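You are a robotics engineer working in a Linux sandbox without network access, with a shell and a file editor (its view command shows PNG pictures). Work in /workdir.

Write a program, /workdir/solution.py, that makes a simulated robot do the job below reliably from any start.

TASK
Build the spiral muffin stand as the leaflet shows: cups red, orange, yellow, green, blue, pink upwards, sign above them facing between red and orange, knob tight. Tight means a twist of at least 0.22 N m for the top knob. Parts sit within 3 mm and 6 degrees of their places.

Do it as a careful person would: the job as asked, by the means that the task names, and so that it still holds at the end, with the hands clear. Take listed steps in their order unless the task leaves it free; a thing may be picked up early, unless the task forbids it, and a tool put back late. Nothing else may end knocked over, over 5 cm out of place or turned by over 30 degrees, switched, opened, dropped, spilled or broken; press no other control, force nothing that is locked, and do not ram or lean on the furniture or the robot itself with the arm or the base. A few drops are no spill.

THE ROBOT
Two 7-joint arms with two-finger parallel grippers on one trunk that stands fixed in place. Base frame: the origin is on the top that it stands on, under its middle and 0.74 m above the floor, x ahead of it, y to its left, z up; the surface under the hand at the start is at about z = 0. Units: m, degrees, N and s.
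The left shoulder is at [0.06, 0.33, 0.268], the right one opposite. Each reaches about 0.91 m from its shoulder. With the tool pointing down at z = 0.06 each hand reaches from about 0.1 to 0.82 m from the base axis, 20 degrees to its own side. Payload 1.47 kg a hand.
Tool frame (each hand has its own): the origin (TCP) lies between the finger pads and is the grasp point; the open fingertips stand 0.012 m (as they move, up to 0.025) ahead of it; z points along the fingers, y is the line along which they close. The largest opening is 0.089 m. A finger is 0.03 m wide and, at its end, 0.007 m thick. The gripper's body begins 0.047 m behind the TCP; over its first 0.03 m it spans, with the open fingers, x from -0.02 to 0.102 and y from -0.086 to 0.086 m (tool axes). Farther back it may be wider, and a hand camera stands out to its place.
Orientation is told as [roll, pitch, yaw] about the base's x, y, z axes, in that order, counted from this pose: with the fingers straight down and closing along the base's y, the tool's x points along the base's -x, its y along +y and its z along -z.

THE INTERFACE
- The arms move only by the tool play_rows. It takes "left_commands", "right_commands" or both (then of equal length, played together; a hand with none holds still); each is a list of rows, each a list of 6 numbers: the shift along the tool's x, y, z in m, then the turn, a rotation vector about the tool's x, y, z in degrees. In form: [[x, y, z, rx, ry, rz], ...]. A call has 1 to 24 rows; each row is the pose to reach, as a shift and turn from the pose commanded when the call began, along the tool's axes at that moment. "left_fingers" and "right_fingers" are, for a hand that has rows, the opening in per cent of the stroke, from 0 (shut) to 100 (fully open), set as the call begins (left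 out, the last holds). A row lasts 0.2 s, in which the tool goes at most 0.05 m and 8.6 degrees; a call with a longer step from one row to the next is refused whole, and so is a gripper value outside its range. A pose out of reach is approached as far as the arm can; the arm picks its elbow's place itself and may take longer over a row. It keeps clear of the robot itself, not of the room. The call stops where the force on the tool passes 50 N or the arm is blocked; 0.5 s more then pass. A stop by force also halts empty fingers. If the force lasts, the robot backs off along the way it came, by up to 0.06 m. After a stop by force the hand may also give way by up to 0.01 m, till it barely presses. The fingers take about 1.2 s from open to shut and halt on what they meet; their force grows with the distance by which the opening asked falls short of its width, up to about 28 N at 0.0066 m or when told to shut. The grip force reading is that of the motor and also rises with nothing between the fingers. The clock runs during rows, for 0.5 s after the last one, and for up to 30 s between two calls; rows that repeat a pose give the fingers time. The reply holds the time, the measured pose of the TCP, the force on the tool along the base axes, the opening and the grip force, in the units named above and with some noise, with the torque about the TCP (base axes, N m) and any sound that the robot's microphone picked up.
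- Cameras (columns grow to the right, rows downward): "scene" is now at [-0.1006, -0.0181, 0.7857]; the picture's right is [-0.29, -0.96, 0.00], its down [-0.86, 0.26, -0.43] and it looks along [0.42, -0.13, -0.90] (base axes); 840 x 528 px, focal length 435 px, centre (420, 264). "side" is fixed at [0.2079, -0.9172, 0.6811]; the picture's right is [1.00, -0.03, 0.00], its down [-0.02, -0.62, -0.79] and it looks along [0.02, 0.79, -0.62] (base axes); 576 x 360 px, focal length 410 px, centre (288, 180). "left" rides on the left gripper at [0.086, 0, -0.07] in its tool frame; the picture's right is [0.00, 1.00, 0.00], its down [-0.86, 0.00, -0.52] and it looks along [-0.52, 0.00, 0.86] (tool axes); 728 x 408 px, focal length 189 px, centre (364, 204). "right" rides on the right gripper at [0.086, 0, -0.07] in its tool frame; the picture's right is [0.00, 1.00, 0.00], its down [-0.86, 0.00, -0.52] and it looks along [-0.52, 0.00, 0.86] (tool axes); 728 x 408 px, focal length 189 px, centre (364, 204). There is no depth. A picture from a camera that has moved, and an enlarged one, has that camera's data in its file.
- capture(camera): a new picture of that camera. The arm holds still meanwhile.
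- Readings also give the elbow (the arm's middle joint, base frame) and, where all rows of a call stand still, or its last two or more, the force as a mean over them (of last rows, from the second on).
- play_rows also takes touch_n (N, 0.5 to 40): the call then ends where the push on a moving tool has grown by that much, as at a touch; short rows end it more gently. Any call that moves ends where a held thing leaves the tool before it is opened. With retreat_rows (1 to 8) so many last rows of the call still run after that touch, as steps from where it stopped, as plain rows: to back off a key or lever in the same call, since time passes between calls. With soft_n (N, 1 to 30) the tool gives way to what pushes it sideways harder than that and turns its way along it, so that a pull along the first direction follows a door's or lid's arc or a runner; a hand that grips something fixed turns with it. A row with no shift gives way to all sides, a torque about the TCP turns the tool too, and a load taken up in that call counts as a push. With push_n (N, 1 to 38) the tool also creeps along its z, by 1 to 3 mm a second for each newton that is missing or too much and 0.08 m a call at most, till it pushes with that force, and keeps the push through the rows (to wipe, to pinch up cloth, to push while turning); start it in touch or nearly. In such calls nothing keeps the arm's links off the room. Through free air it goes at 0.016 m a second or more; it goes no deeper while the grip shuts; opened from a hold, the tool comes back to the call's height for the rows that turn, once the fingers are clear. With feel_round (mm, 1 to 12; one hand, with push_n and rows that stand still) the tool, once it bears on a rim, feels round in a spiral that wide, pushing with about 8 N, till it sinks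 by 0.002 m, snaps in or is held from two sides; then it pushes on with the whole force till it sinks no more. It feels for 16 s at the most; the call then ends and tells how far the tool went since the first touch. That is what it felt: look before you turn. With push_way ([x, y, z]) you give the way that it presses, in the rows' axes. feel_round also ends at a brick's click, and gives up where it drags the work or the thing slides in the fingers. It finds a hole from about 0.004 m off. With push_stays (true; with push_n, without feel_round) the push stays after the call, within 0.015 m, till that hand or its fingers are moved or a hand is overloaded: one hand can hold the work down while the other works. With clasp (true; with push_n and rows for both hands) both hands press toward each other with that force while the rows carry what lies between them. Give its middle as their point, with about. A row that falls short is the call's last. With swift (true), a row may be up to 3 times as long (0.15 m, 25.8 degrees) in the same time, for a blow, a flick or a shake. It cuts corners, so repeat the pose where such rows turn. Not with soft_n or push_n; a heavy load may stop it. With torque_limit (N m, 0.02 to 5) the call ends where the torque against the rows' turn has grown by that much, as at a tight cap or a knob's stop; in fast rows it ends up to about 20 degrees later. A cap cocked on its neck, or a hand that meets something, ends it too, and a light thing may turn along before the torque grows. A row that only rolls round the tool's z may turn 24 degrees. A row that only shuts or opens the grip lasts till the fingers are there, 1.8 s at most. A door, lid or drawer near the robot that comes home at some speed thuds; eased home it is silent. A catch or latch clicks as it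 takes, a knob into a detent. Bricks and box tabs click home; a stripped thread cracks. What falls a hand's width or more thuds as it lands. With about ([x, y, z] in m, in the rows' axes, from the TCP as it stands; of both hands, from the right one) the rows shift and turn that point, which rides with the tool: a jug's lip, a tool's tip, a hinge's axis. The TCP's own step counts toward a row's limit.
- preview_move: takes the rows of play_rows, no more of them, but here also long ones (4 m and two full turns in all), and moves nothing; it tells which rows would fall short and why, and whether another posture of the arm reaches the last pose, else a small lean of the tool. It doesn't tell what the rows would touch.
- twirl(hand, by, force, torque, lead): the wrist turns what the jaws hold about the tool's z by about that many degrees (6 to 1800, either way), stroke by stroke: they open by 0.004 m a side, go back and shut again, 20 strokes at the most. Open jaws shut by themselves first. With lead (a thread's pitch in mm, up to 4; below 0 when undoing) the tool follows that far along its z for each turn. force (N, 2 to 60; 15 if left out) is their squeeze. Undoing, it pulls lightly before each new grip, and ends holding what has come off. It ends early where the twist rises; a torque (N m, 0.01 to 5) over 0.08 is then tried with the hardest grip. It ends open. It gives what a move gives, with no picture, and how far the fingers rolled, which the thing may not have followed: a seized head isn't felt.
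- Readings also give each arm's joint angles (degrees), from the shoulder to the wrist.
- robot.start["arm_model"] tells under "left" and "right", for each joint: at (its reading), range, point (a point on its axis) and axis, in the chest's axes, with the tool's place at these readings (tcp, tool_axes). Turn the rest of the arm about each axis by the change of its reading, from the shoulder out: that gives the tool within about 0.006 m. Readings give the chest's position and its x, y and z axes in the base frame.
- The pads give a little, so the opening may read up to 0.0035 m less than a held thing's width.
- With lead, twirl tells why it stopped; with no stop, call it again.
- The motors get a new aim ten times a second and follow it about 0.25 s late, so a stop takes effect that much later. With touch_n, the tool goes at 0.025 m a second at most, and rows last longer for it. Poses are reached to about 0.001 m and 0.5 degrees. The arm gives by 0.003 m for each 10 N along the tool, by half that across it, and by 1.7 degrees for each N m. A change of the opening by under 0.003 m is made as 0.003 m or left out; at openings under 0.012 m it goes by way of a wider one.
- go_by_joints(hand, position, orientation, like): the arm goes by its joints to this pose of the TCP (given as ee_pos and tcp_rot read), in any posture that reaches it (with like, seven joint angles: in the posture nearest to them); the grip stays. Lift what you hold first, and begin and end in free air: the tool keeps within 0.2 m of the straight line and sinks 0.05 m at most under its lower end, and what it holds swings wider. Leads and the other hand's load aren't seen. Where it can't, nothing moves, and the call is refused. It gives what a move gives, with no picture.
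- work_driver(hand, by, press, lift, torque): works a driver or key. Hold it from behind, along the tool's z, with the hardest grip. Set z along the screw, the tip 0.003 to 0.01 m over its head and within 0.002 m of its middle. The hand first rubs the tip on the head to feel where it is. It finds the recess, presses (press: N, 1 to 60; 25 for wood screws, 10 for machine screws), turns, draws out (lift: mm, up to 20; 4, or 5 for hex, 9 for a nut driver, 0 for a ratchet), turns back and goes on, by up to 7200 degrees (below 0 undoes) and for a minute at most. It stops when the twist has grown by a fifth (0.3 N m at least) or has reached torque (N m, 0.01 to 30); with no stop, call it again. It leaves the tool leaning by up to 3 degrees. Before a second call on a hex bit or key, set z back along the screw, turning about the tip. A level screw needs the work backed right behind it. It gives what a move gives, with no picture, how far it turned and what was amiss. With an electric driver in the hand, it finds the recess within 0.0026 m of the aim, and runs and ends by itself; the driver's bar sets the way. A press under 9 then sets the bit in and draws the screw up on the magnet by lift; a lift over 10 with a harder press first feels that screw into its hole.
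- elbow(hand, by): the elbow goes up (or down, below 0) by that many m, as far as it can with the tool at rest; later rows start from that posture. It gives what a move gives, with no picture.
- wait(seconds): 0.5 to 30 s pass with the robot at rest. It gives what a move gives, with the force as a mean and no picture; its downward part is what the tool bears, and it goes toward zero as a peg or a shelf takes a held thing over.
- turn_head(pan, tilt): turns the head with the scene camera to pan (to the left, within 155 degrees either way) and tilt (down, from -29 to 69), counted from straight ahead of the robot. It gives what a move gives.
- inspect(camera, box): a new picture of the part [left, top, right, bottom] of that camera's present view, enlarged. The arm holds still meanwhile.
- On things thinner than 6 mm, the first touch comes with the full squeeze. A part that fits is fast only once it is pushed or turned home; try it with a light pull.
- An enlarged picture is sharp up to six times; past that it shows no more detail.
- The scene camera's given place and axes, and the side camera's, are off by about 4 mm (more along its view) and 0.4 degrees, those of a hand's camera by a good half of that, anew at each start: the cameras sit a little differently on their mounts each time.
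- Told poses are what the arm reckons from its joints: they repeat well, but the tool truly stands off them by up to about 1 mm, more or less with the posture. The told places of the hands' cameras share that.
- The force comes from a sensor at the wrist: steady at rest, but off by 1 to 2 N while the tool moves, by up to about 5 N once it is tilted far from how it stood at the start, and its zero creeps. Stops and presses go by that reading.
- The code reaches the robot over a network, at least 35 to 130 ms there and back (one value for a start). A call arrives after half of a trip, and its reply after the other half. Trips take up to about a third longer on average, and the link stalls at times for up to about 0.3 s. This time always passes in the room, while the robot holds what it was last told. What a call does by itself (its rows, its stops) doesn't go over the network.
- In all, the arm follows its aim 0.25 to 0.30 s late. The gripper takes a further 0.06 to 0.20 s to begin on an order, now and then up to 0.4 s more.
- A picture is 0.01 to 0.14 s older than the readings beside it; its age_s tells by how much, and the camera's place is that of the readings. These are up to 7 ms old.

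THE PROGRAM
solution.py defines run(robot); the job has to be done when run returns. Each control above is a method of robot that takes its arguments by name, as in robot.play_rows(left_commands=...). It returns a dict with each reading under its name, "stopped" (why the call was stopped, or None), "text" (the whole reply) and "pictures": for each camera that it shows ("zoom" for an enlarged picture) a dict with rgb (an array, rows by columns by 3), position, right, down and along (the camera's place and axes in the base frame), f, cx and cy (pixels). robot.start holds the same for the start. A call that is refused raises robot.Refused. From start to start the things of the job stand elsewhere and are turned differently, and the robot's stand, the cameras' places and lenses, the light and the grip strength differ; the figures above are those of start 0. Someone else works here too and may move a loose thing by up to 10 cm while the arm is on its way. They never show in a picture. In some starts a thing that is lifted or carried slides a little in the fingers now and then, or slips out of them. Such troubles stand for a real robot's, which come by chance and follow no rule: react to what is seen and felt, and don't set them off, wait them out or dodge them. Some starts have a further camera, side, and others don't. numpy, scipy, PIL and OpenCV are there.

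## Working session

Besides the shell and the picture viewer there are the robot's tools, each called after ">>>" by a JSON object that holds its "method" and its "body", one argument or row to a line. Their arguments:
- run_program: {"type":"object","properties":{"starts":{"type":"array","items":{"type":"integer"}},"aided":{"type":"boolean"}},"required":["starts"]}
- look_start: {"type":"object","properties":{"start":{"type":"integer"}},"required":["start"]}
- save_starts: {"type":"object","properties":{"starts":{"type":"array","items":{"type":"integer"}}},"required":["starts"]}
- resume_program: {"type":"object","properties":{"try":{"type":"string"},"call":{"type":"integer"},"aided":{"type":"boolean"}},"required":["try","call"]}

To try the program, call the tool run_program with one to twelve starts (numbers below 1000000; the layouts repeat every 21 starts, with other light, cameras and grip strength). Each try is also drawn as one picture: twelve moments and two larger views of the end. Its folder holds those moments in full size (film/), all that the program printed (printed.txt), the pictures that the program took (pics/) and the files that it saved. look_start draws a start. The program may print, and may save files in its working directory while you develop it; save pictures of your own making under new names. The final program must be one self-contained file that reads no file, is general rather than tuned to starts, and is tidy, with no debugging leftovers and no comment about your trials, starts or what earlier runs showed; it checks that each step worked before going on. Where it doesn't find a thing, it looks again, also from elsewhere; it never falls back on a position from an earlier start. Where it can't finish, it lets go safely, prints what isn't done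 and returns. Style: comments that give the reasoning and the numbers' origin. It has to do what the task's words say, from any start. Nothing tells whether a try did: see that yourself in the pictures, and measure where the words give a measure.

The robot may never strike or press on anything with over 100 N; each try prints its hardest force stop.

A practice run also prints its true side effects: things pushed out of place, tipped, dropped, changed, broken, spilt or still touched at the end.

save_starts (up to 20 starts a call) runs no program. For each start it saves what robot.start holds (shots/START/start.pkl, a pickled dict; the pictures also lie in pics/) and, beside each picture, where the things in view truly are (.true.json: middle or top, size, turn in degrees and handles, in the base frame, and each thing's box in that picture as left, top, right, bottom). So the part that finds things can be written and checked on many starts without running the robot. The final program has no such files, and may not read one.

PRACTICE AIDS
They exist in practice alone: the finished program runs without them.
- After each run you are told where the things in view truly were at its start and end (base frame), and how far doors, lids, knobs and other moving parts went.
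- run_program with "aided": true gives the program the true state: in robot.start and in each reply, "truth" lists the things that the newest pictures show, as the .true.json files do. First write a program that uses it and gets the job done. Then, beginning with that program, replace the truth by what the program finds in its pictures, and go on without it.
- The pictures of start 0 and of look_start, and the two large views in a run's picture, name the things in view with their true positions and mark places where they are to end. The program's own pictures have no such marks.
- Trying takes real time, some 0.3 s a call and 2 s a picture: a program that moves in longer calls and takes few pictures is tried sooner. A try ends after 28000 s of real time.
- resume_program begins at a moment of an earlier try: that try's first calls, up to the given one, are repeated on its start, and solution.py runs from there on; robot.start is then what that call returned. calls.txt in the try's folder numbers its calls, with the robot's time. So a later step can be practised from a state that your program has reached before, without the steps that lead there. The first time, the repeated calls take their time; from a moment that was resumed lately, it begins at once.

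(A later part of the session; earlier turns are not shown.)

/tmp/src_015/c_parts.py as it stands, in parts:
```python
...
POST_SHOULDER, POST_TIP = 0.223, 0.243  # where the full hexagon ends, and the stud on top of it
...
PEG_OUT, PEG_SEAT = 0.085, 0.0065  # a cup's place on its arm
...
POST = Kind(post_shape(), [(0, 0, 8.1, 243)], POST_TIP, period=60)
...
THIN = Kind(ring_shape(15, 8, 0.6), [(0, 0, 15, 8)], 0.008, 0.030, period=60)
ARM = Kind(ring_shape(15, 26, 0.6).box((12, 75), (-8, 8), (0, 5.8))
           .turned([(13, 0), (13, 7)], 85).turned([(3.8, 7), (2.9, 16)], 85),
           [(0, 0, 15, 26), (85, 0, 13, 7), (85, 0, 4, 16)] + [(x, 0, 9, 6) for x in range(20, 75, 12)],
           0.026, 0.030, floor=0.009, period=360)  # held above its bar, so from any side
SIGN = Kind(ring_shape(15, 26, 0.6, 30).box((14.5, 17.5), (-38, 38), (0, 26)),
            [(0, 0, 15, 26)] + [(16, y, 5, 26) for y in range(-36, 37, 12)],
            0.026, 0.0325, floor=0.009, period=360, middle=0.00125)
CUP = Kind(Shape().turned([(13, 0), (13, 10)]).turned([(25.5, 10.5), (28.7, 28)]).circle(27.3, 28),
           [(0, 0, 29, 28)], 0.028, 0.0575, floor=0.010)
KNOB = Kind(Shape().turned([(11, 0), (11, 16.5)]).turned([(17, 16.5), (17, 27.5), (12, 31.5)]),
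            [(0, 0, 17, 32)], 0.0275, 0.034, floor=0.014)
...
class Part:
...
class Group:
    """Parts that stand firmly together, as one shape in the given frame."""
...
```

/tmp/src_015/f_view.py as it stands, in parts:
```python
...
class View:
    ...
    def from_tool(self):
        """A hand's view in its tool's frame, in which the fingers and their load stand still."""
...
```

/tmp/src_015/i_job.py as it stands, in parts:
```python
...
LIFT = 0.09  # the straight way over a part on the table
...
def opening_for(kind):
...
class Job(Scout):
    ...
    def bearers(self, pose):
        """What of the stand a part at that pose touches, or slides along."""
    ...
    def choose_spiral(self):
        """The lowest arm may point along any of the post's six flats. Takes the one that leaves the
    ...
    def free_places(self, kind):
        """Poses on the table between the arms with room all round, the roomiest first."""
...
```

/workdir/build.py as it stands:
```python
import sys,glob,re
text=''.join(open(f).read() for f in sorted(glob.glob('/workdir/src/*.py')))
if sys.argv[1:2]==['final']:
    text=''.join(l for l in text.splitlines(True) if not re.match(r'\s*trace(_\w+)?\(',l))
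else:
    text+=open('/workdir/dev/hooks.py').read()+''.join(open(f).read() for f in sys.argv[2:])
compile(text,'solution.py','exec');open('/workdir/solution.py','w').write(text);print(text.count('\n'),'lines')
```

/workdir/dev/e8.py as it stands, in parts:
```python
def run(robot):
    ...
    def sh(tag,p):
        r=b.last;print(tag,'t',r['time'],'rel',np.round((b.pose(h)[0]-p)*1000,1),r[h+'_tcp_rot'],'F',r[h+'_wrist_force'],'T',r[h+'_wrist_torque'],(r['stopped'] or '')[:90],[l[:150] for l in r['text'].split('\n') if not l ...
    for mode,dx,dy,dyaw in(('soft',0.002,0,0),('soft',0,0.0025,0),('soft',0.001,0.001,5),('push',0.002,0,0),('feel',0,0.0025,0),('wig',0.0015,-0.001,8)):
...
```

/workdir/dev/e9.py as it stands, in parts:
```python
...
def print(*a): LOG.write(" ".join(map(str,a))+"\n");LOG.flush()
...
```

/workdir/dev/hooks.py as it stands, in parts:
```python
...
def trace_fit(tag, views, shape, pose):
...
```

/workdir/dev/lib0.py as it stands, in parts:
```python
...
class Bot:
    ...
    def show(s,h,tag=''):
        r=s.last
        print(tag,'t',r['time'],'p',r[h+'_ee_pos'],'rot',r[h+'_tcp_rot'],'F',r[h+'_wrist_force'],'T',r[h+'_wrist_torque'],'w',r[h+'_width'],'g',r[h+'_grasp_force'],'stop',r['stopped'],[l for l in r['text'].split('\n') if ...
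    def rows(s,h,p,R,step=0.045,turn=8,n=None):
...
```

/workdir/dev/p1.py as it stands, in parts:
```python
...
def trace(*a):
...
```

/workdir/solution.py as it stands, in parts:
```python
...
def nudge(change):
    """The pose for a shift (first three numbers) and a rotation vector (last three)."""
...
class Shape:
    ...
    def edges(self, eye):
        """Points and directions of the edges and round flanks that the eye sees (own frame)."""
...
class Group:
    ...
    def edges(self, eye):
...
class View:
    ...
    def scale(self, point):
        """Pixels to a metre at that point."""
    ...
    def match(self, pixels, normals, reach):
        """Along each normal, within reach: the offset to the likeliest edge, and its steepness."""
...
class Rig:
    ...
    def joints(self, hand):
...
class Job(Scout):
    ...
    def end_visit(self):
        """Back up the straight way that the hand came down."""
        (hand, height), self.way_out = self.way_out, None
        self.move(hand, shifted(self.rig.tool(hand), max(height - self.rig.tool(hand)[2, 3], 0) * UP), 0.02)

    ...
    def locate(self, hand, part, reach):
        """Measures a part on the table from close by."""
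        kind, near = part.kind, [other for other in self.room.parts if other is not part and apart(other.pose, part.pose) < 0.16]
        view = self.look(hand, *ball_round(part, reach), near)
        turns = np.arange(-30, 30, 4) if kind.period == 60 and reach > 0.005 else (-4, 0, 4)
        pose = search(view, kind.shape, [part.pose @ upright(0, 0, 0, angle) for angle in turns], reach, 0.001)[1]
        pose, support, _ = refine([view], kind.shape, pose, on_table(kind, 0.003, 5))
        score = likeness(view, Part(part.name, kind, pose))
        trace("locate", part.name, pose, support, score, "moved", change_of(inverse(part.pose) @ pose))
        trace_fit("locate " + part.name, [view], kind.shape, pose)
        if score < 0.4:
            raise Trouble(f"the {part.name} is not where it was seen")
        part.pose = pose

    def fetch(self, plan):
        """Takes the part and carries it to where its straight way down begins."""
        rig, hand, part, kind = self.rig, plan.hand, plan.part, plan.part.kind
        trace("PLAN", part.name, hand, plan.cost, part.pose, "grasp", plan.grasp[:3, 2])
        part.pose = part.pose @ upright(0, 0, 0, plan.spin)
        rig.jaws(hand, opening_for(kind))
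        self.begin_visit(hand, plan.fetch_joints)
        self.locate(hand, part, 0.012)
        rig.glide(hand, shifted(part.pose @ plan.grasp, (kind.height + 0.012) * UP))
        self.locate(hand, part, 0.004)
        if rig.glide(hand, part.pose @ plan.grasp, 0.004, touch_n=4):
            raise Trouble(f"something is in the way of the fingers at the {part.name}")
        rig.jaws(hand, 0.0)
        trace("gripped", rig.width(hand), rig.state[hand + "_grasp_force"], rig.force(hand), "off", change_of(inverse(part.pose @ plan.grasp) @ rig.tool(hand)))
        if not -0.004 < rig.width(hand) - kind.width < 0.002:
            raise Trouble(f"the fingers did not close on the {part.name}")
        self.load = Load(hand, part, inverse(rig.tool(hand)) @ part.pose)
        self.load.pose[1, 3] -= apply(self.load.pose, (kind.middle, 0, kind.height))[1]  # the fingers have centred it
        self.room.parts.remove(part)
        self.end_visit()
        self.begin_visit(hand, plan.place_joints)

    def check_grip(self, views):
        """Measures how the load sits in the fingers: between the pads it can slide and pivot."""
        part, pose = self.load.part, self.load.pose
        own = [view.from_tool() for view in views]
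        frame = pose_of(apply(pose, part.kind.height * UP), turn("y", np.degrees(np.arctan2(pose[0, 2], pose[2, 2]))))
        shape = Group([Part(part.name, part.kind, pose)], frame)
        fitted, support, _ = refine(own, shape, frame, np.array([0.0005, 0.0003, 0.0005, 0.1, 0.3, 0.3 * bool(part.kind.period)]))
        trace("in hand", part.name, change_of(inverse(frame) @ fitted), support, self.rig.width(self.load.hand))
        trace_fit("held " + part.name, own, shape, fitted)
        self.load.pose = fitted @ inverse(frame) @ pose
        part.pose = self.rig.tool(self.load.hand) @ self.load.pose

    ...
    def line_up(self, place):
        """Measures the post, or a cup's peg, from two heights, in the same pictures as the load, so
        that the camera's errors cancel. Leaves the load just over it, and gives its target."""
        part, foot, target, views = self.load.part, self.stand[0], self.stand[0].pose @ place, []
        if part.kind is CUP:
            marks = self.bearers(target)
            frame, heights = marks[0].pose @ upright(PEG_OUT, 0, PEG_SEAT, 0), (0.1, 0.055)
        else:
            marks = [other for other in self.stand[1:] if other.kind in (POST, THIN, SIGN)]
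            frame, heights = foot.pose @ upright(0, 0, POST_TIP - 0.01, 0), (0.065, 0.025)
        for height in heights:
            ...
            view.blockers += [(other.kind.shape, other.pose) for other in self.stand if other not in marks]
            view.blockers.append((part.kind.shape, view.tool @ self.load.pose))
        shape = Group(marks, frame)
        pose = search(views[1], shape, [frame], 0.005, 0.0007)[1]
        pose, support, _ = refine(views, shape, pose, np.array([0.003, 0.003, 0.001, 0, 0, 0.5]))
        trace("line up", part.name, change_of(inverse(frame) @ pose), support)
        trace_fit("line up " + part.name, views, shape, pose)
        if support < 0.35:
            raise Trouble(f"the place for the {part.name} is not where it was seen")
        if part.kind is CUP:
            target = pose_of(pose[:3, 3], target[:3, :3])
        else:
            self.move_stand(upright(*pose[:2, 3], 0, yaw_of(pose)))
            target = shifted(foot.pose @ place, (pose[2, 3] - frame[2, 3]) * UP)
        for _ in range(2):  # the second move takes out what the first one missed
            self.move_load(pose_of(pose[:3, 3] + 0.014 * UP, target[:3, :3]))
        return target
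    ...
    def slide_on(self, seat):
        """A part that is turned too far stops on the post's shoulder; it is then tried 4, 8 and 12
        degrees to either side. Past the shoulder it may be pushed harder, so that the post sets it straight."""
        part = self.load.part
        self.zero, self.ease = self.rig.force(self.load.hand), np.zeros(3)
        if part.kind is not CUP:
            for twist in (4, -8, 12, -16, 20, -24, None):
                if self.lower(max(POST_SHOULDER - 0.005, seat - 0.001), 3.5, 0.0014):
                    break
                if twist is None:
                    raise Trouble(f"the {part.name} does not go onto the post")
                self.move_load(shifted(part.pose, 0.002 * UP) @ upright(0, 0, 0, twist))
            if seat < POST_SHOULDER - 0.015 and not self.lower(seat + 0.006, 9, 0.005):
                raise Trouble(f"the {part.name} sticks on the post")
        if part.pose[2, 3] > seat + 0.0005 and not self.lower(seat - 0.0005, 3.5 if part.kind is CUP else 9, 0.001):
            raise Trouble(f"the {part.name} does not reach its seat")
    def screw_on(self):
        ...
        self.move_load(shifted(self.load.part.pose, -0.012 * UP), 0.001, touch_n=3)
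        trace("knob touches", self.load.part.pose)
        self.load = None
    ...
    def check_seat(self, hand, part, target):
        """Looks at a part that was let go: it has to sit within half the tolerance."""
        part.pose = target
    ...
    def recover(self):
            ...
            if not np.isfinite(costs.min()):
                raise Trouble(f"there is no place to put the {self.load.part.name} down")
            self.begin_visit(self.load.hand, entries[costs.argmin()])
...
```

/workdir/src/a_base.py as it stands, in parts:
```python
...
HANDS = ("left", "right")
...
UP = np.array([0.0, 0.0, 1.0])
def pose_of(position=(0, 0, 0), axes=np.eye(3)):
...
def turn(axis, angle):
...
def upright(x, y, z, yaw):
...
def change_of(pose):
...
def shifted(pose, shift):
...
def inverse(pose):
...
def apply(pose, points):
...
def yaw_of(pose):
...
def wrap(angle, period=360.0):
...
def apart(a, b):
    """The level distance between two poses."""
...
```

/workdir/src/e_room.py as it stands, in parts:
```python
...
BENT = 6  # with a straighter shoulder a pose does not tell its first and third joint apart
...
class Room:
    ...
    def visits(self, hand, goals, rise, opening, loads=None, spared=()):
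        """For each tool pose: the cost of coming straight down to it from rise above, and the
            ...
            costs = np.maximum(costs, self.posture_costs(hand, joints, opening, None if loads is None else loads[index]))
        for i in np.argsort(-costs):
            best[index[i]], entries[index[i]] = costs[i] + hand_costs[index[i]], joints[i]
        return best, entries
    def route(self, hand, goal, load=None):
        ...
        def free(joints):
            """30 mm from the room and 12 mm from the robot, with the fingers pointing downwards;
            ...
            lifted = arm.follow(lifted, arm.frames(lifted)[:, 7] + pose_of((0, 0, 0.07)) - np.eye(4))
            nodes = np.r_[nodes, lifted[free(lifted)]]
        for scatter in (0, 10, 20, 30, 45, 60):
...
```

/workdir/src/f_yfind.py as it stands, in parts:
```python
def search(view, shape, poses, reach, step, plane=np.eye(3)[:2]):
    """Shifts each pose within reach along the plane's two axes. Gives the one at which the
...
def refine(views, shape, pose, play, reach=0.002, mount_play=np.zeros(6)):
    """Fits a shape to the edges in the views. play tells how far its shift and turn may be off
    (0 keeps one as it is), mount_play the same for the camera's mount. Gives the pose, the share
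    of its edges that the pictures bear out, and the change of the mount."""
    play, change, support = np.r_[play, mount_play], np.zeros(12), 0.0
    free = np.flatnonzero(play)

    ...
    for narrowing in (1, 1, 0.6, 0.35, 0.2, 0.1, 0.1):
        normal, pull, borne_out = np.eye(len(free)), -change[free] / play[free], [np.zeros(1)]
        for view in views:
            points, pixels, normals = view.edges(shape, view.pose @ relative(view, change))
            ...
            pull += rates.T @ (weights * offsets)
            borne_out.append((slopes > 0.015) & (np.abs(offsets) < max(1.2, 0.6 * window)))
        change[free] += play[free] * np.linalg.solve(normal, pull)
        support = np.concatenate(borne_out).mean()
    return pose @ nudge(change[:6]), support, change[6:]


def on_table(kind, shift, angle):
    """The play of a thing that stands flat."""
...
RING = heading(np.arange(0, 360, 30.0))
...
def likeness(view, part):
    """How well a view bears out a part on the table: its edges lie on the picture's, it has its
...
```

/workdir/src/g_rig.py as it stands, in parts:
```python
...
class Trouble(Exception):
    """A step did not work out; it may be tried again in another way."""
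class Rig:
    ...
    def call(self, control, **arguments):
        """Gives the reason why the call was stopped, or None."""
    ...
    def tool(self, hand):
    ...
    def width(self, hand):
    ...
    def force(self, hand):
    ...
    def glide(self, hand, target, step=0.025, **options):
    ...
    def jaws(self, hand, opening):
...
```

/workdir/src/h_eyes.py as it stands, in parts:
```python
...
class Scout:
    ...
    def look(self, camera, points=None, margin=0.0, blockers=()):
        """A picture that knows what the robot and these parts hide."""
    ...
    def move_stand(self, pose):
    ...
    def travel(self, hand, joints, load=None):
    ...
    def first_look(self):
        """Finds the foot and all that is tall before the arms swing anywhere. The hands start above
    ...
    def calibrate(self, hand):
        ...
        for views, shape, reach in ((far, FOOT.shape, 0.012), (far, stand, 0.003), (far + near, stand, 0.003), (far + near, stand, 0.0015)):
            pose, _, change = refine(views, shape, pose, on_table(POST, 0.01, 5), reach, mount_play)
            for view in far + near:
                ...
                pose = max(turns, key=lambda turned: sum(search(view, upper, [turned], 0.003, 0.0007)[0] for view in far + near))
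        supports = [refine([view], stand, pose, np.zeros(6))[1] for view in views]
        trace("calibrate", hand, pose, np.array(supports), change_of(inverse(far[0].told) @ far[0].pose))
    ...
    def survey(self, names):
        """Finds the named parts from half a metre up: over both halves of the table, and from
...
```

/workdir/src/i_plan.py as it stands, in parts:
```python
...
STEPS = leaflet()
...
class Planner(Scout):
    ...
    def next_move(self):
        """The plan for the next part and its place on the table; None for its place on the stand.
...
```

```bash
cd /workdir; cat > src/j_job.py <<'E'


# ---------------------------------------------------------------------------------------------
# The job.
# ---------------------------------------------------------------------------------------------
TWIST = 0.3  # N m for the knob: the 0.22 asked for, and a margin for the sensor
THREAD = 1.25  # mm, the pitch of the M8 stud
GUARD = 8  # N: a move in what should be free air ends at this touch, well over the sensor's errors


@dataclass
class Load:
    hand: str
    part: Part
    pose: np.ndarray  # in the tool's frame

    def outline(self):
        return apply(self.pose, self.part.kind.shape.points[::8])


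class Job(Planner):
    def __init__(self, robot):
        super().__init__(robot)
        self.load = None
        self.way_out = None  # the hand that has gone down to something, its opening, and where it began
        self.zero = np.zeros(3)  # the force reading with the load in free air

    # ----- Moving -----

    def begin_visit(self, hand, joints, kind):
        self.travel(hand, joints, self.load.outline() if self.load else None)
        self.way_out = hand, opening_for(kind), self.rig.tool(hand)[2, 3]
        self.track_load()

    def end_visit(self):
        """Back up the straight way that the hand came down."""
        hand, _, height = self.way_out
        self.rig.glide(hand, shifted(self.rig.tool(hand), max(height - self.rig.tool(hand)[2, 3], 0) * UP), 0.02)
        self.track_load()
        self.way_out = None

    def track_load(self):
        if self.load:
            part, hand = self.load.part, self.load.hand
            part.pose = self.rig.tool(hand) @ self.load.pose
            if self.rig.width(hand) < part.kind.width - 0.006:
                self.load = None
                raise Trouble(f"the {part.name} slipped out of the fingers")

    def move_load(self, pose, *pace, **options):
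        """A straight move that brings the load to that pose. Gives the reason of a stop, or None."""
        stop = self.rig.glide(self.load.hand, pose @ inverse(self.load.pose), *pace, **options)
        self.track_load()
        return stop

    # ----- Taking a part -----

    def locate(self, hand, part, reach):
        """Measures a part on the table from close by."""
        kind, near = part.kind, [other for other in self.room.parts if other is not part and apart(other.pose, part.pose) < 0.16]
        view = self.look(hand, apply(part.pose, kind.shape.points), reach + 0.008, near)
        turns = np.arange(-30, 30, 4) if kind.period == 60 and reach > 0.005 else (-4, 0, 4)
        pose = search(view, kind.shape, [part.pose @ upright(0, 0, 0, angle) for angle in turns], reach, 0.001)[1]
        pose, support, _ = refine([view], kind.shape, pose, on_table(kind, 0.003, 5))
        score = likeness(view, Part(part.name, kind, pose))
        trace("locate", part.name, pose, support, score, "moved", change_of(inverse(part.pose) @ pose), truth_error(part, pose))
        trace_fit("locate " + part.name, [view], kind.shape, pose)
        if support < 0.5 or score < 0.2:
            raise Trouble(f"the {part.name} is not where it was seen")
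        part.pose = pose

    def fetch(self, plan):
        """Takes the part and carries it to where its straight way down begins."""
        rig, hand, part, kind = self.rig, plan.hand, plan.part, plan.part.kind
        trace("PLAN", part.name, hand, plan.cost, part.pose, "grasp", plan.grasp[:3, 2])
        part.pose = part.pose @ upright(0, 0, 0, plan.spin)
        rig.jaws(hand, opening_for(kind))
        self.begin_visit(hand, plan.fetch_joints, kind)
        for reach, height, row in ((0.012, kind.height + 0.012, 0.005), (0.004, 0.0, 0.004)):
            self.locate(hand, part, reach)
            if rig.glide(hand, shifted(part.pose @ plan.grasp, height * UP), row, touch_n=4):
                raise Trouble(f"something is in the way of the fingers at the {part.name}")
        rig.jaws(hand, 0.0)
        trace("gripped", rig.width(hand), rig.state[hand + "_grasp_force"], rig.force(hand), "off", change_of(inverse(part.pose @ plan.grasp) @ rig.tool(hand)))
        if not -0.004 < rig.width(hand) - kind.width < 0.002:
            raise Trouble(f"the fingers did not close on the {part.name}")
        self.load = Load(hand, part, inverse(rig.tool(hand)) @ part.pose)
        self.load.pose[1, 3] -= apply(self.load.pose, (kind.middle, 0, kind.height))[1]  # the fingers have centred it
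        self.room.parts.remove(part)
        self.end_visit()
        self.begin_visit(hand, plan.place_joints, kind)

    def check_grip(self, views):
        """Measures how the load sits in the fingers: between the pads it can slide and pivot."""
        part, pose = self.load.part, self.load.pose
        own = [view.from_tool() for view in views]
        frame = pose_of(apply(pose, part.kind.height * UP), turn("y", np.degrees(np.arctan2(pose[0, 2], pose[2, 2]))))
        shape = Group([Part(part.name, part.kind, pose)], frame)
        fitted, support, _ = refine(own, shape, frame, np.array([0.0005, 0.0003, 0.0005, 0.1, 0.3, 0.3 * bool(part.kind.period)]))
        trace("in hand", part.name, change_of(inverse(frame) @ fitted), support, self.rig.width(self.load.hand), truth_error(part, views[-1].tool @ pose))
        trace_fit("held " + part.name, own, shape, fitted)
        self.load.pose = fitted @ inverse(frame) @ pose
        self.track_load()

    # ----- Putting it on -----

    def line_up(self, place):
        """Measures the post, or a cup's peg, from two heights, in the same pictures as the load, so
        that the camera's errors cancel. Leaves the load just over it, and gives its target."""
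        part, foot, target, views = self.load.part, self.stand[0], self.stand[0].pose @ place, []
        if part.kind is CUP:
            marks = self.bearers(target)
            frame, heights = marks[0].pose @ upright(PEG_OUT, 0, PEG_SEAT, 0), (0.1, 0.055)
        else:
            marks = [other for other in self.stand[1:] if other.kind in (POST, THIN, SIGN)]
            frame, heights = foot.pose @ upright(0, 0, POST_TIP - 0.01, 0), (0.065, 0.025)
        for height in heights:
            if self.move_load(pose_of(frame[:3, 3] + height * UP, target[:3, :3]), 0.005, touch_n=GUARD):
                raise Trouble(f"something is in the way of the {part.name}")
            shown = np.r_[apply(part.pose, part.kind.shape.points), [frame[:3, 3] - 0.02 * UP]]
            views.append(self.look(self.load.hand, shown, 0.012))
        self.check_grip(views)
        for view in views:
            view.blockers += [(other.kind.shape, other.pose) for other in self.stand if other not in marks]
            view.blockers.append((part.kind.shape, view.tool @ self.load.pose))
        shape = Group(marks, frame)
        pose = search(views[0], shape, [frame], 0.008, 0.0007)[1]
        pose, support, _ = refine(views, shape, pose, np.array([0.003, 0.003, 0.001, 0, 0, 0.5]))
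        trace("line up", part.name, change_of(inverse(frame) @ pose), support)
        trace_fit("line up " + part.name, views, shape, pose)
        if support < 0.35:
            self.calibrated.clear()
            raise Trouble(f"the place for the {part.name} is not where it was seen")
        if part.kind is CUP:
            target = pose_of(pose[:3, 3], target[:3, :3])
        else:
            self.move_stand(upright(*pose[:2, 3], 0, yaw_of(pose)))
            target = shifted(foot.pose @ place, (pose[2, 3] - frame[2, 3]) * UP)
        for _ in range(2):  # the second move takes out what the first one missed
            self.move_load(pose_of(pose[:3, 3] + 0.014 * UP, target[:3, :3]))
        return target

    def push(self):
        return self.rig.force(self.load.hand) - self.zero

    def feel_down(self, height, limit):
        """Lets the load down in steps of 2 mm at the most, till it is at that height or stands firm
        against limit newtons. The arm gives 0.25 mm a newton downwards and 0.15 sideways; each
        step gives way a little more than that to the sideways push, so the post leads the load."""
        part, stalls = self.load.part, 0
        while part.pose[2, 3] > height and stalls < 3:
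            before, push = part.pose[2, 3], self.push()
            self.move_load(shifted(part.pose, 0.0002 * push * (1, 1, 0) - min(0.00025 * (limit - push[2]), 0.002) * UP))
            trace("  feel", part.pose[2, 3], self.push(), np.array(self.rig.state[self.load.hand + "_wrist_torque"]))
            stalls = stalls + 1 if before - part.pose[2, 3] < 0.0003 else 0
        return part.pose[2, 3] <= height

    def run_down(self, height, touch):
        """Lets the load down quickly, in stretches of 40 mm; tells whether it met nothing."""
        part = self.load.part
        while part.pose[2, 3] > height + 0.001:
            way = 0.0002 * self.push() * (1, 1, 0) - min(part.pose[2, 3] - height, 0.04) * UP
            stop = self.move_load(shifted(part.pose, way), 0.005 if touch > 5 else 0.002, touch_n=touch)
            trace("  run", part.pose[2, 3], self.push(), np.array(self.rig.state[self.load.hand + "_wrist_torque"]), "touch" if stop else "")
            if stop:
                return False
        return True

    def slide_on(self, seat):
        """The post's tapered tip centres a part, but one that is turned too far stops on its
        shoulder; it is then tried 4, 8 and 12 degrees to either side."""
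        part = self.load.part
        if not self.run_down(POST_SHOULDER + 0.005, 4) and part.pose[2, 3] > POST_TIP - 0.008:
            raise Trouble(f"the {part.name} has missed the post")
        for twist in (4, -8, 12, -16, 20, -24, None):
            if self.feel_down(max(POST_SHOULDER - 0.005, seat - 0.001), 8) or part.pose[2, 3] < seat + 0.001:
                break
            if twist is None:
                raise Trouble(f"the {part.name} does not go onto the post")
            self.move_load(shifted(part.pose, 0.004 * UP) @ upright(0, 0, 0, twist))
        while not self.run_down(seat + 0.003, 9):
            if not self.feel_down(max(part.pose[2, 3] - 0.005, seat + 0.003), 12):
                raise Trouble(f"the {part.name} sticks on the post")
        if seat < POST_SHOULDER - 0.005:
            self.feel_down(seat - 0.002, 4)

    def peg_on(self, seat):
        """A cup's socket has 1.2 mm of play; if it stops on the peg's tip, places round that are tried."""
        part, aim = self.load.part, self.load.part.pose
        for shift in (np.zeros(3), *(0.0016 * RING[::2])):
            self.move_load(shifted(aim, shift))
            self.run_down(seat + 0.003, 3)
            if part.pose[2, 3] < seat + 0.006:
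                self.feel_down(seat - 0.002, 3)
            if part.pose[2, 3] < seat + 0.002:
                return
            self.move_load(shifted(part.pose, (aim[2, 3] - part.pose[2, 3]) * UP))
        raise Trouble(f"the {part.name} does not go onto its peg")

    def screw_on(self):
        rig, hand = self.rig, self.load.hand
        self.run_down(POST_TIP - 0.005, 3)
        trace("knob touches", self.load.part.pose)
        self.load = None
        for _ in range(5):
            stop = rig.call("twirl", hand=hand, by=1080, force=15, torque=TWIST, lead=THREAD)
            trace("twirl", stop, rig.tool(hand)[:3, 3], rig.state["text"][-300:])
            if stop:
                break

    def let_go(self):
        self.load = None
        self.rig.jaws(*self.way_out[:2])

    def set_down(self, place):
        part = self.load.part
        self.move_load(shifted(place, 0.04 * UP))
        self.zero = self.rig.force(self.load.hand)
        self.run_down(-0.005, 3)
        self.let_go()
        part.pose = place
        self.room.parts.append(part)
        self.end_visit()

    def check_seat(self, hand, part, target):
        """Looks at a part that was let go: it has to sit within half the tolerance."""
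        view = self.look(hand, apply(target, part.kind.shape.points), 0.01, self.stand)
        play = (0.001, 0.001, 0.002, 2, 2, 0) if part.kind is CUP else (0.0003, 0.0003, 0.002, 0, 0.5, 2 * bool(part.kind.period))
        pose, support, _ = refine([view], part.kind.shape, target, np.array(play), 0.003)
        trace("seat", part.name, change_of(inverse(target) @ pose), support, truth_error(part, target))
        trace_fit("seat " + part.name, [view], part.kind.shape, pose)
        part.pose = upright(*target[:3, 3], yaw_of(pose))

    def put_on(self):
        hand, part = self.load.hand, self.load.part
        target = self.line_up(STEPS[self.done][1])
        self.zero = self.rig.force(hand)
        if part.kind is KNOB:
            self.screw_on()
        elif part.kind is CUP:
            self.peg_on(target[2, 3])
        else:
            self.slide_on(target[2, 3])
        self.let_go()
        self.rig.glide(hand, shifted(self.rig.tool(hand), 0.05 * UP), 0.015)
        self.check_seat(hand, part, target)
        self.stand.append(part)
        self.room.parts.append(part)
        self.end_visit()

    # ----- The whole job -----

    def free_hands(self):
        """Back into free air with empty hands; a load goes back onto the table."""
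        with contextlib.suppress(Trouble):
            self.track_load()
        if self.way_out:
            if not self.load:
                self.let_go()
            self.end_visit()
        if self.load:
            hand, kind = self.load.hand, self.load.part.kind
            places = self.free_places(kind)[:100]
            costs, entries = self.room.visits(hand, places @ inverse(self.load.pose), LIFT, opening_for(kind),
                                              np.array([self.load.outline()] * len(places)))
            if not np.isfinite(costs.min()):
                raise Trouble(f"there is no place to put the {self.load.part.name} down")
            self.begin_visit(hand, entries[costs.argmin()], kind)
            self.set_down(places[costs.argmin()])

    def get_ready(self):
        """At the start and after any trouble: empty hands, and a new look at everything."""
        self.free_hands()
        if not self.stand:
            self.first_look()
        self.survey([name for name, _ in STEPS[self.done:]])
        if self.done < 2:
            self.choose_spiral()

    def build(self):
        """Goes on for as long as five attempts or moves at the most lead to each further step."""
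        ready, attempts = False, [0] * len(STEPS)
        while self.done < len(STEPS):
            attempts[self.done] += 1
            try:
                if not ready:
                    self.get_ready()
                    ready = True
                plan, place = self.next_move()
                self.fetch(plan)
                self.put_on() if place is None else self.set_down(place)
            except Trouble as trouble:
                trace("TROUBLE", trouble)
                ready = False
                if self.done < len(STEPS) and attempts[self.done] >= 5:
                    raise


def run(robot):
    job = Job(robot)
    try:
        job.build()
        print("The muffin stand is built.")
    except Trouble as trouble:
        print(f"Gave up: {trouble}. Not done: {', '.join(name for name, _ in STEPS[job.done:])}.")
    for tidy in (job.free_hands, *(functools.partial(job.rest, hand) for hand in HANDS)):
        with contextlib.suppress(Trouble):
            tidy()
E
cat >> dev/hooks.py <<'E'
def truth_error(part, pose):
    L = [t for t in _S["rig"].state.get("truth") or [] if part.name.split()[0] in t["name"] and part.name.split()[-1] in t["name"]]
    if not L: return ""
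    k = part.kind; P = k.shape.points; c = apply(pose, (0.0415 if k is ARM else 0.00125 if k is SIGN else 0, 0, P[:, 2].max() / 2))
    t = min(L, key=lambda t: np.linalg.norm(t["centre"] - c)); d = (np.array(t["centre"]) - c) * 1000
    return "TRUE(%.1f %.1f %.1f y%.1f)" % (*d, wrap(t["yaw"] - 90 * (k is SIGN) - yaw_of(pose), k.period) if k.period else 0)
def trace_swing(hand, goal, actual):
    if np.abs(goal - actual).max() > 4: trace("   swing off", hand, goal.round(), actual.round())
def trace_watch(view, shape, old, pose, here, there):
    _S.setdefault("watch", []).append((here, there))
    if there > here + 0.05 or here < 0.35:
        trace("   watch", here, there, (pose - old)[:2, 3]); trace_fit("watch", [view], shape, pose)
_run2 = run
def run(robot):
    _run2(robot); W = np.array(_S.get("watch", [(0, 0)])); trace("watch here min/med", W[:, 0].min(), np.median(W[:, 0]), "gain max", (W[:, 1] - W[:, 0]).max())
E
sed -i 's/^def run(robot):\n    job/&/' src/j_job.py; python build.py dev; (timeout 560 python dev/p1.py "range(0,20,2)" > /tmp/p0.txt 2>&1 &  timeout 560 python dev/p1.py "range(1,20,2)" > /tmp/p1.txt 2>&1; wait); cat /tmp/p0.txt /tmp/p1.txt
```

```text
1745 lines
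0 thickL2 armR2 armL2 armR2 armL1 armR2 armR2 redL1 orangR1 yelloR1 greenR2 blueL2 pinkR1 signR1 thinR2 knobL2 48s
2 thickR1 armL1 armR2 armR2 armR2 armR2 [armR2] armR1 redR2 orangL1 yelloR1 greenR1 blueR3 pinkL1 signR1 thinL1 knobR2 48s
4 thickL2 armL1 armL1 armL1 armL2 armL2 armL3 redL1 orangL2 yelloR1 greenL2 blueL2 pinkL1 signL1 thinR1 knobR2 43s
6 thickL2 armL1 armL1 armL1 armL1 armL1 armL2 redL1 orangL1 yelloR1 greenR2 blueL2 pinkL1 signR1 thinR1 knobR2 58s
8 thickR2 armR2 armR1 armR2 armL2 [thinL1] armR1 armR2 redR1 orangR1 yelloR1 greenR1 blueL2 pinkR1 signR1 thinR1 [knobL2] knobR1 47s
10 thickR2 armL2 armL1 armL1 armL1 armL3 armR3 redL1 orangL1 [thinL1] yelloL1 greenL2 blueL2 pinkL1 signR1 thinR1 knobL2 54s
12 thickL1 armR1 armR1 armL1 armL1 armR2 armR2 redL1 orangL1 yelloR1 greenR1 blueL2 pinkR1 signR1 thinL1 knobL1 48s
14 thickL2 armR1 armR1 armR2 armR2 armL4 armR4 redR1 orangR1 yelloR1 greenR2 blueR3 pinkR1 signR1 [thinR2] thinL1 knobL2 50s
16 thickR2 armR2 armR1 armR2 armR1 armR2 armR2 redR1 orangR1 yelloR1 greenR2 blueR2 pinkL2 signR1 thinL1 knobL2 56s
1 thickR3 armR1 armL2 armR2 armL2 armL3 armL4 redR1 orangL2 yelloL1 greenL2 [blueR3] blueL3 pinkL2 signL2 thinL2 knobR3 55s
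```

```bash
cd /workdir; (timeout 900 python -X faulthandler -c "
import faulthandler,sys;faulthandler.dump_traceback_later(100,exit=True);sys.argv=['p','[3]','v'];exec(open('dev/p1.py').read())" > /tmp/p3.txt 2>&1; timeout 900 python dev/p1.py "range(5,20,2)" > /tmp/p1.txt 2>&1 ) > /dev/null 2>&1 &
```

```text
(no output)
```

>>> {"method": "run_program", "body": {
  "starts": [18,5,9,0],
  "aided": true
}}

```text
start 18: the program ran to its end; ended at 28 s after 27 calls; force stops 0; side effects: none; picture: runs/016_start18/film.png
truly, at the start (base frame, m): stand foot middle [0.29, 0.0, 0.122], turned -90.0 degrees; thick collar middle [0.129, -0.071, 0.009], turned 46.0 degrees; stand arm middle [0.127, 0.217, 0.013], turned 48.0 degrees; red muffin cup middle [0.314, -0.347, 0.014], turned -93.0 degrees; stand arm middle [0.238, 0.173, 0.013], turned 71.0 degrees; orange muffin cup middle [0.413, 0.309, 0.014], turned 91.0 degrees; stand arm middle [0.344, 0.167, 0.013], turned 110.0 degrees; yellow muffin cup middle [0.485, -0.271, 0.014], turned -80.0 degrees; stand arm middle [0.101, 0.028, 0.013], turned 76.0 degrees; green muffin cup middle [0.196, 0.32, 0.014], turned -93.0 degrees; stand arm middle [0.471, -0.052, 0.013], turned -179.0 degrees; blue muffin cup middle [0.159, -0.232, 0.014], turned -96.0 degrees; stand arm middle [0.249, -0.167, 0.013], turned -77.0 degrees; pink muffin cup middle [0.327, 0.334, 0.014], turned -84.0 degrees; name sign middle [0.409, -0.177, 0.013], turned -86.0 degrees; thin collar middle [0.17, 0.032, 0.004], turned -159.0 degrees
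truly, at the end (base frame, m): stand foot middle [0.29, 0.0, 0.122], turned -90.0 degrees; thick collar middle [0.129, -0.071, 0.009], turned 46.0 degrees; stand arm middle [0.127, 0.217, 0.013], turned 48.0 degrees; red muffin cup middle [0.314, -0.347, 0.014], turned -93.0 degrees; stand arm middle [0.238, 0.173, 0.013], turned 71.0 degrees; orange muffin cup middle [0.413, 0.309, 0.014], turned 91.0 degrees; stand arm middle [0.344, 0.167, 0.013], turned 110.0 degrees; yellow muffin cup middle [0.485, -0.271, 0.014], turned -80.0 degrees; stand arm middle [0.101, 0.028, 0.013], turned 76.0 degrees; green muffin cup middle [0.196, 0.32, 0.014], turned -93.0 degrees; stand arm middle [0.471, -0.052, 0.013], turned -179.0 degrees; blue muffin cup middle [0.159, -0.232, 0.014], turned -96.0 degrees; stand arm middle [0.249, -0.167, 0.013], turned -77.0 degrees; pink muffin cup middle [0.327, 0.334, 0.014], turned -84.0 degrees; name sign middle [0.409, -0.177, 0.013], turned -86.0 degrees; thin collar middle [0.17, 0.032, 0.004], turned -159.0 degrees
EXC  in views]
                ~~~~~~^^^^^^^^^^^^^^^^^^^^^^^^^^^^^^^^^^
  File "solution.py", line 805, in refine
    rates = 100 * ((np.array(moved) - pixels) * normals).sum(2).T
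                    ~~~~~~~~~~~~~~~~^~~~~~~~
ValueError: operands could not be broadcast together with shapes (0,) (762,2)

start 5: the program ran to its end; ended at 26 s after 27 calls; force stops 0; side effects: none; picture: runs/016_start5/film.png
truly, at the start (base frame, m): stand foot middle [0.261, -0.014, 0.122], turned -93.0 degrees; thick collar middle [0.052, 0.131, 0.009], turned -134.0 degrees; stand arm middle [0.039, 0.233, 0.013], turned -179.0 degrees; red muffin cup middle [0.195, -0.189, 0.014], turned -123.0 degrees; stand arm middle [0.146, 0.157, 0.013], turned 75.0 degrees; orange muffin cup middle [0.421, 0.346, 0.014], turned 179.0 degrees; stand arm middle [0.338, 0.181, 0.013], turned 108.0 degrees; yellow muffin cup middle [0.496, -0.167, 0.014], turned 156.0 degrees; stand arm middle [0.536, -0.047, 0.013], turned 73.0 degrees; green muffin cup middle [0.233, 0.313, 0.014], turned -89.0 degrees; stand arm middle [0.121, -0.187, 0.013], turned 88.0 degrees; blue muffin cup middle [0.183, -0.296, 0.014], turned -96.0 degrees; stand arm middle [0.425, 0.048, 0.013], turned -34.0 degrees; pink muffin cup middle [0.33, 0.288, 0.014], turned -101.0 degrees; name sign middle [0.365, -0.165, 0.013], turned -101.0 degrees; thin collar middle [0.44, 0.224, 0.004], turned -101.0 degrees
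truly, at the end (base frame, m): stand foot middle [0.261, -0.014, 0.122], turned -93.0 degrees; thick collar middle [0.052, 0.131, 0.009], turned -134.0 degrees; stand arm middle [0.039, 0.233, 0.013], turned -179.0 degrees; red muffin cup middle [0.195, -0.189, 0.014], turned -123.0 degrees; stand arm middle [0.146, 0.157, 0.013], turned 75.0 degrees; orange muffin cup middle [0.421, 0.346, 0.014], turned 179.0 degrees; stand arm middle [0.338, 0.181, 0.013], turned 108.0 degrees; yellow muffin cup middle [0.496, -0.167, 0.014], turned 156.0 degrees; stand arm middle [0.536, -0.047, 0.013], turned 73.0 degrees; green muffin cup middle [0.233, 0.313, 0.014], turned -89.0 degrees; stand arm middle [0.121, -0.187, 0.013], turned 88.0 degrees; blue muffin cup middle [0.183, -0.296, 0.014], turned -96.0 degrees; stand arm middle [0.425, 0.048, 0.013], turned -34.0 degrees; pink muffin cup middle [0.33, 0.288, 0.014], turned -101.0 degrees; name sign middle [0.365, -0.165, 0.013], turned -101.0 degrees; thin collar middle [0.44, 0.224, 0.004], turned -101.0 degrees
EXC  in views]
                ~~~~~~^^^^^^^^^^^^^^^^^^^^^^^^^^^^^^^^^^
  File "solution.py", line 805, in refine
    rates = 100 * ((np.array(moved) - pixels) * normals).sum(2).T
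                    ~~~~~~~~~~~~~~~~^~~~~~~~
ValueError: operands could not be broadcast together with shapes (0,) (743,2)

start 9: the program ran to its end; ended at 28 s after 27 calls; force stops 0; side effects: none; picture: runs/016_start9/film.png
truly, at the start (base frame, m): stand foot middle [0.285, -0.198, 0.122], turned -92.0 degrees; thick collar middle [0.32, 0.168, 0.009], turned 0.0 degrees; stand arm middle [0.207, -0.026, 0.013], turned 87.0 degrees; red muffin cup middle [0.308, -0.545, 0.014], turned -58.0 degrees; stand arm middle [0.08, 0.184, 0.013], turned -174.0 degrees; orange muffin cup middle [0.459, 0.05, 0.014], turned 62.0 degrees; stand arm middle [0.347, -0.042, 0.013], turned -138.0 degrees; yellow muffin cup middle [0.277, -0.4, 0.014], turned -98.0 degrees; stand arm middle [0.107, -0.066, 0.013], turned 107.0 degrees; green muffin cup middle [0.205, 0.087, 0.014], turned -66.0 degrees; stand arm middle [0.132, -0.191, 0.013], turned 135.0 degrees; blue muffin cup middle [0.129, -0.481, 0.014], turned -79.0 degrees; stand arm middle [0.158, -0.403, 0.013], turned 170.0 degrees; pink muffin cup middle [0.337, 0.06, 0.014], turned -90.0 degrees; name sign middle [0.46, -0.394, 0.013], turned -49.0 degrees; thin collar middle [0.462, -0.072, 0.004], turned -22.0 degrees
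truly, at the end (base frame, m): stand foot middle [0.285, -0.198, 0.122], turned -92.0 degrees; thick collar middle [0.32, 0.168, 0.009], turned 0.0 degrees; stand arm middle [0.207, -0.026, 0.013], turned 87.0 degrees; red muffin cup middle [0.308, -0.545, 0.014], turned -58.0 degrees; stand arm middle [0.08, 0.184, 0.013], turned -174.0 degrees; orange muffin cup middle [0.459, 0.05, 0.014], turned 62.0 degrees; stand arm middle [0.347, -0.042, 0.013], turned -138.0 degrees; yellow muffin cup middle [0.277, -0.4, 0.014], turned -98.0 degrees; stand arm middle [0.107, -0.066, 0.013], turned 107.0 degrees; green muffin cup middle [0.205, 0.087, 0.014], turned -66.0 degrees; stand arm middle [0.132, -0.191, 0.013], turned 135.0 degrees; blue muffin cup middle [0.129, -0.481, 0.014], turned -79.0 degrees; stand arm middle [0.158, -0.403, 0.013], turned 170.0 degrees; pink muffin cup middle [0.337, 0.06, 0.014], turned -90.0 degrees; name sign middle [0.46, -0.394, 0.013], turned -49.0 degrees; thin collar middle [0.462, -0.072, 0.004], turned -22.0 degrees
EXC  in views]
                ~~~~~~^^^^^^^^^^^^^^^^^^^^^^^^^^^^^^^^^^
  File "solution.py", line 805, in refine
    rates = 100 * ((np.array(moved) - pixels) * normals).sum(2).T
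                    ~~~~~~~~~~~~~~~~^~~~~~~~
ValueError: operands could not be broadcast together with shapes (0,) (747,2)

start 0: the program ran to its end; ended at 40 s after 28 calls; force stops 0; side effects: none; picture: runs/016_start0/film.png
truly, at the start (base frame, m): stand foot middle [0.276, -0.091, 0.122], turned -3.0 degrees; thick collar middle [0.065, -0.074, 0.009], turned -3.0 degrees; stand arm middle [0.418, 0.254, 0.013], turned 44.0 degrees; red muffin cup middle [0.216, -0.301, 0.014], turned -96.0 degrees; stand arm middle [0.141, 0.1, 0.013], turned 32.0 degrees; orange muffin cup middle [0.439, 0.074, 0.014], turned -65.0 degrees; stand arm middle [0.319, 0.068, 0.013], turned 173.0 degrees; yellow muffin cup middle [0.492, -0.334, 0.014], turned -85.0 degrees; stand arm middle [0.12, -0.455, 0.013], turned -148.0 degrees; green muffin cup middle [0.138, 0.212, 0.014], turned -113.0 degrees; stand arm middle [0.471, -0.162, 0.013], turned 110.0 degrees; blue muffin cup middle [0.238, -0.415, 0.014], turned -82.0 degrees; stand arm middle [0.309, -0.276, 0.013], turned -111.0 degrees; pink muffin cup middle [0.257, 0.162, 0.014], turned -94.0 degrees; name sign middle [0.386, -0.287, 0.013], turned -104.0 degrees; thin collar middle [0.25, 0.259, 0.004], turned 16.0 degrees
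truly, at the end (base frame, m): stand foot middle [0.276, -0.091, 0.122], turned -3.0 degrees; thick collar middle [0.065, -0.074, 0.009], turned -3.0 degrees; stand arm middle [0.418, 0.254, 0.013], turned 44.0 degrees; red muffin cup middle [0.216, -0.301, 0.014], turned -96.0 degrees; stand arm middle [0.141, 0.1, 0.013], turned 32.0 degrees; orange muffin cup middle [0.439, 0.074, 0.014], turned -65.0 degrees; stand arm middle [0.319, 0.068, 0.013], turned 173.0 degrees; yellow muffin cup middle [0.492, -0.334, 0.014], turned -85.0 degrees; stand arm middle [0.12, -0.455, 0.013], turned -148.0 degrees; green muffin cup middle [0.138, 0.212, 0.014], turned -113.0 degrees; stand arm middle [0.471, -0.162, 0.013], turned 110.0 degrees; blue muffin cup middle [0.238, -0.415, 0.014], turned -82.0 degrees; stand arm middle [0.309, -0.276, 0.013], turned -111.0 degrees; pink muffin cup middle [0.257, 0.162, 0.014], turned -94.0 degrees; name sign middle [0.386, -0.287, 0.013], turned -104.0 degrees; thin collar middle [0.25, 0.259, 0.004], turned 16.0 degrees
Gave up: the left arm found no free way. Not done: thick collar, arm, arm, arm, arm, arm, arm, red cup, orange cup, yellow cup, green cup, blue cup, pink cup, sign, thin collar, knob.
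```

```bash
cd /workdir; cut -c1-220 runs/016_start0/log.txt | head -40; cat /tmp/p3.txt | cut -c1-400| tail -20; cat /tmp/p1.txt; grep -h -e swing -e watch runs/016_start{18,5,9}/log.txt
```

```text
   3.3 #6 route right [[65, -15, -36, 96, 2, 113, -148], [0, -20, 0, 55, 0, 145, 0]]
   9.8 #8 route left [[46, -1, -14, 85, 11, 112, -145], [84, -1, -22, 103, 0, 78, 35]]
  13.0 #9    swing off left [71 -1 -19 97 4 90 -28] [52 -1 -1 97 4 90 -29]
  13.0 #9 route left [[52, -1, -1, 97, 4, 90, -29], [84, -1, -22, 103, 0, 78, 35]]
  15.1 #10    swing off left [84 -1 -22 103 -0 78 35] [56 -1 6 103 0 78 34]
  15.1 #10 route left [[56, -1, 6, 103, 0, 78, 34], [84, -1, -22, 103, 0, 78, 35]]
  16.4 #11    swing off left [84 -1 -22 103 -0 78 35] [56 -1 6 103 0 78 34]
  16.4 #11 TROUBLE the left arm found no free way
  16.4 #12 route left [[56, -1, 6, 103, 0, 78, 34], [84, -1, -22, 103, 0, 78, 35]]
  18.0 #13    swing off left [84 -1 -22 103 -0 78 35] [56 -1 6 103 0 78 34]
  18.0 #13 route left [[56, -1, 6, 103, 0, 78, 34], [84, -1, -22, 103, 0, 78, 35]]
  19.4 #14    swing off left [84 -1 -22 103 -0 78 35] [56 -1 6 103 0 78 34]
  19.4 #14 route left [[56, -1, 6, 103, 0, 78, 34], [84, -1, -22, 103, 0, 78, 35]]
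  20.7 #15    swing off left [84 -1 -22 103 -0 78 35] [56 -1 6 103 0 78 34]
  20.7 #15 TROUBLE the left arm found no free way
  20.7 #15 route left [[56, -1, 6, 103, 0, 78, 34], [84, -1, -22, 103, 0, 78, 35]]
  22.1 #16    swing off left [84 -1 -22 103 -0 78 35] [56 -1 6 103 0 78 34]
  22.1 #16 route left [[56, -1, 6, 103, 0, 78, 34], [84, -1, -22, 103, 0, 78, 35]]
  23.4 #17    swing off left [84 -1 -22 103 -0 78 35] [56 -1 6 103 0 78 34]
  23.4 #17 route left [[56, -1, 6, 103, 0, 78, 34], [84, -1, -22, 103, 0, 78, 35]]
  24.8 #18    swing off left [84 -1 -22 103 -0 78 35] [56 -1 6 103 0 78 34]
  24.8 #18 TROUBLE the left arm found no free way
  24.8 #18 route left [[56, -1, 6, 103, 0, 78, 34], [84, -1, -22, 103, 0, 78, 35]]
  26.2 #19    swing off left [84 -1 -22 103 -0 78 35] [56 -1 6 103 0 78 34]
  26.2 #19 route left [[56, -1, 6, 103, 0, 78, 34], [84, -1, -22, 103, 0, 78, 35]]
  27.5 #20    swing off left [84 -1 -22 103 -0 78 35] [56 -1 6 103 0 78 34]
  27.5 #20 route left [[56, -1, 6, 103, 0, 78, 34], [84, -1, -22, 103, 0, 78, 35]]
  28.9 #21    swing off left [84 -1 -22 103 -0 78 35] [56 -1 6 103 0 78 34]
  28.9 #21 TROUBLE the left arm found no free way
  28.9 #21 route left [[56, -1, 6, 103, 0, 78, 34], [84, -1, -22, 103, 0, 78, 35]]
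  30.2 #22    swing off left [84 -1 -22 103 -0 78 35] [56 -1 6 103 0 78 34]
  30.2 #22 route left [[56, -1, 6, 103, 0, 78, 34], [84, -1, -22, 103, 0, 78, 35]]
  31.6 #23    swing off left [84 -1 -22 103 -0 78 35] [56 -1 6 103 0 78 34]
  31.6 #23 route left [[56, -1, 6, 103, 0, 78, 34], [84, -1, -22, 103, 0, 78, 35]]
  32.9 #24    swing off left [84 -1 -22 103 -0 78 35] [56 -1 6 103 0 78 34]
  32.9 #24 TROUBLE the left arm found no free way
  32.9 #24 route left [[56, -1, 6, 103, 0, 78, 34], [-75, -20, 0, 55, 0, 145, 0]]
  40.4 #28 END real 29 s
  40.4 #28 watch here min/med 0.57 0.5713 gain max 0.00305
1 thickR3 armR1 armL2 armR2 armL2 armL3 armL4 redR1 orangL2 yelloL1 greenL2 [blueR3] blueL3 pinkL2 signL2 thinL2 knobR3 55s
  17.1 #13    swing off left [22 5 22 96 17 102 40] [26 5 18 96 17 102 40]
  28.1 #27 watch here min/med 0.5277 0.5376 gain max 0.003082
  25.7 #27 watch here min/med 0.5571 0.5726 gain max 9.647e-06
  27.5 #27 watch here min/med 0.4954 0.5008 gain max 0.00263
```

```bash
cd /workdir; cat > dev/ed.py <<'E'
def sub(f,a,b):
    f='/workdir/src/'+f;t=open(f).read();assert t.count(a)==1,(f,t.count(a),a);open(f,'w').write(t.replace(a,b))
E
python - <<'E'
exec(open('/workdir/dev/ed.py').read())
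sub('e_room.py',"""        for i in np.argsort(-costs):
""","""        costs += 2 * np.exp(-(joints[:, 1] / (1.5 * BENT)) ** 2) + np.where(np.abs(joints[:, 1]) < BENT / 2, np.inf, 0)
        for i in np.argsort(-costs):
""")
sub('e_room.py',"nodes = np.r_[nodes, lifted[free(lifted)]]","nodes = np.r_[nodes, lifted[free(lifted) & (np.abs(lifted[:, 1]) > BENT)]]")
sub('f_yfind.py',"""    play, change, support = np.r_[play, mount_play], np.zeros(12), 0.0
""","""    play, change = np.r_[play, mount_play], np.zeros(12)
""")
sub('f_yfind.py',"""        normal, pull, borne_out = np.eye(len(free)), -change[free] / play[free], [np.zeros(1)]
""","""        normal, pull = np.eye(len(free)), -change[free] / play[free]
""")
sub('f_yfind.py',"""            borne_out.append((slopes > 0.015) & (np.abs(offsets) < max(1.2, 0.6 * window)))
""","")
sub('f_yfind.py',"""        support = np.concatenate(borne_out).mean()
    return pose @ nudge(change[:6]), support, change[6:]
""","""    return pose @ nudge(change[:6]), change[6:]


def support(view, shape, pose):
    \"\"\"The share of a shape's edges that the picture has too, within 0.2 mm or two pixels. A true
    fit gets 0.5 to 1; bare wood gives about 0.15.\"\"\"
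    points, pixels, normals = view.edges(shape, pose)
    if len(points) < 10:
        return 0.0
    window = max(3, int(0.0003 * view.scale(apply(pose, points.mean(0)))))
    offsets, slopes = view.match(pixels, normals, window)
    return np.mean((slopes > 0.015) & (np.abs(offsets) < 0.6 * window))
""")
sub('f_yfind.py',"""Gives the pose, the share
    of its edges that the pictures bear out, and the change of the mount.""","""Gives the pose and the
    change of the mount.""")
sub('h_eyes.py',"pose, _, change = refine","pose, change = refine")
sub('h_eyes.py',"[refine([view], stand, pose, np.zeros(6))[1] for view in views]","[support(view, stand, pose) for view in views]")
sub('j_job.py',"""        pose, support, _ = refine([view], kind.shape, pose, on_table(kind, 0.003, 5))
""","""        pose = refine([view], kind.shape, pose, on_table(kind, 0.003, 5))[0]
""")
sub('j_job.py','pose, support, score, "moved"','pose, support(view, kind.shape, pose), score, "moved"')
sub('j_job.py',"if support < 0.5 or","if support(view, kind.shape, pose) < 0.5 or")
sub('j_job.py',"fitted, support, _ = refine(own, shape, frame, np.array([0.0005, 0.0003, 0.0005, 0.1, 0.3, 0.3 * bool(part.kind.period)]))","fitted = refine(own, shape, frame, np.array([0.0005, 0.0003, 0.0005, 0.1, 0.3, 0.3 * bool(part.kind.period)]))[0]")
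sub('j_job.py',"@ fitted), support, self","@ fitted), support(own[-1], shape, fitted), self")
sub('j_job.py',"""pose, support, _ = refine(views, shape, pose, np.array([0.003, 0.003, 0.001, 0, 0, 0.5]))""","""pose = refine(views, shape, pose, np.array([0.003, 0.003, 0.001, 0, 0, 0.5]))[0]""")
sub('j_job.py',"""@ pose), support)
        trace_fit("line up ""","""@ pose), *(support(view, shape, pose) for view in views))
        trace_fit("line up """)
sub('j_job.py',"if support < 0.35:","if max(support(view, shape, pose) for view in views) < 0.35:")
sub('j_job.py',"pose, support, _ = refine([view], part.kind.shape, target, np.array(play), 0.003)","pose = refine([view], part.kind.shape, target, np.array(play), 0.003)[0]")
sub('j_job.py',"@ pose), support, truth_error(part, target)","@ pose), support(view, part.kind.shape, pose), truth_error(part, target)")
E
python build.py dev; python -m pyflakes solution.py 2>&1 | head; sleep 45; cat /tmp/p3.txt | cut -c1-600 | tail -20
```

```text
1755 lines
python3.13: No module named pyflakes
Timeout (0:01:40)!
Thread 0x00007fbc004b0780 (most recent call first):
  File "/workdir/src/e_room.py", line 28 in least_gap
  File "/workdir/src/e_room.py", line 121 in link_gaps
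  File "/workdir/src/e_room.py", line 129 in posture_costs
  File "/workdir/src/e_room.py", line 148 in visits
  File "/workdir/src/i_plan.py", line 94 in access
  File "/workdir/src/i_plan.py", line 150 in detour
  File "/workdir/src/i_plan.py", line 184 in next_move
  File "<string>", line 21 in <module>
  File "<string>", line 2 in <module>
```

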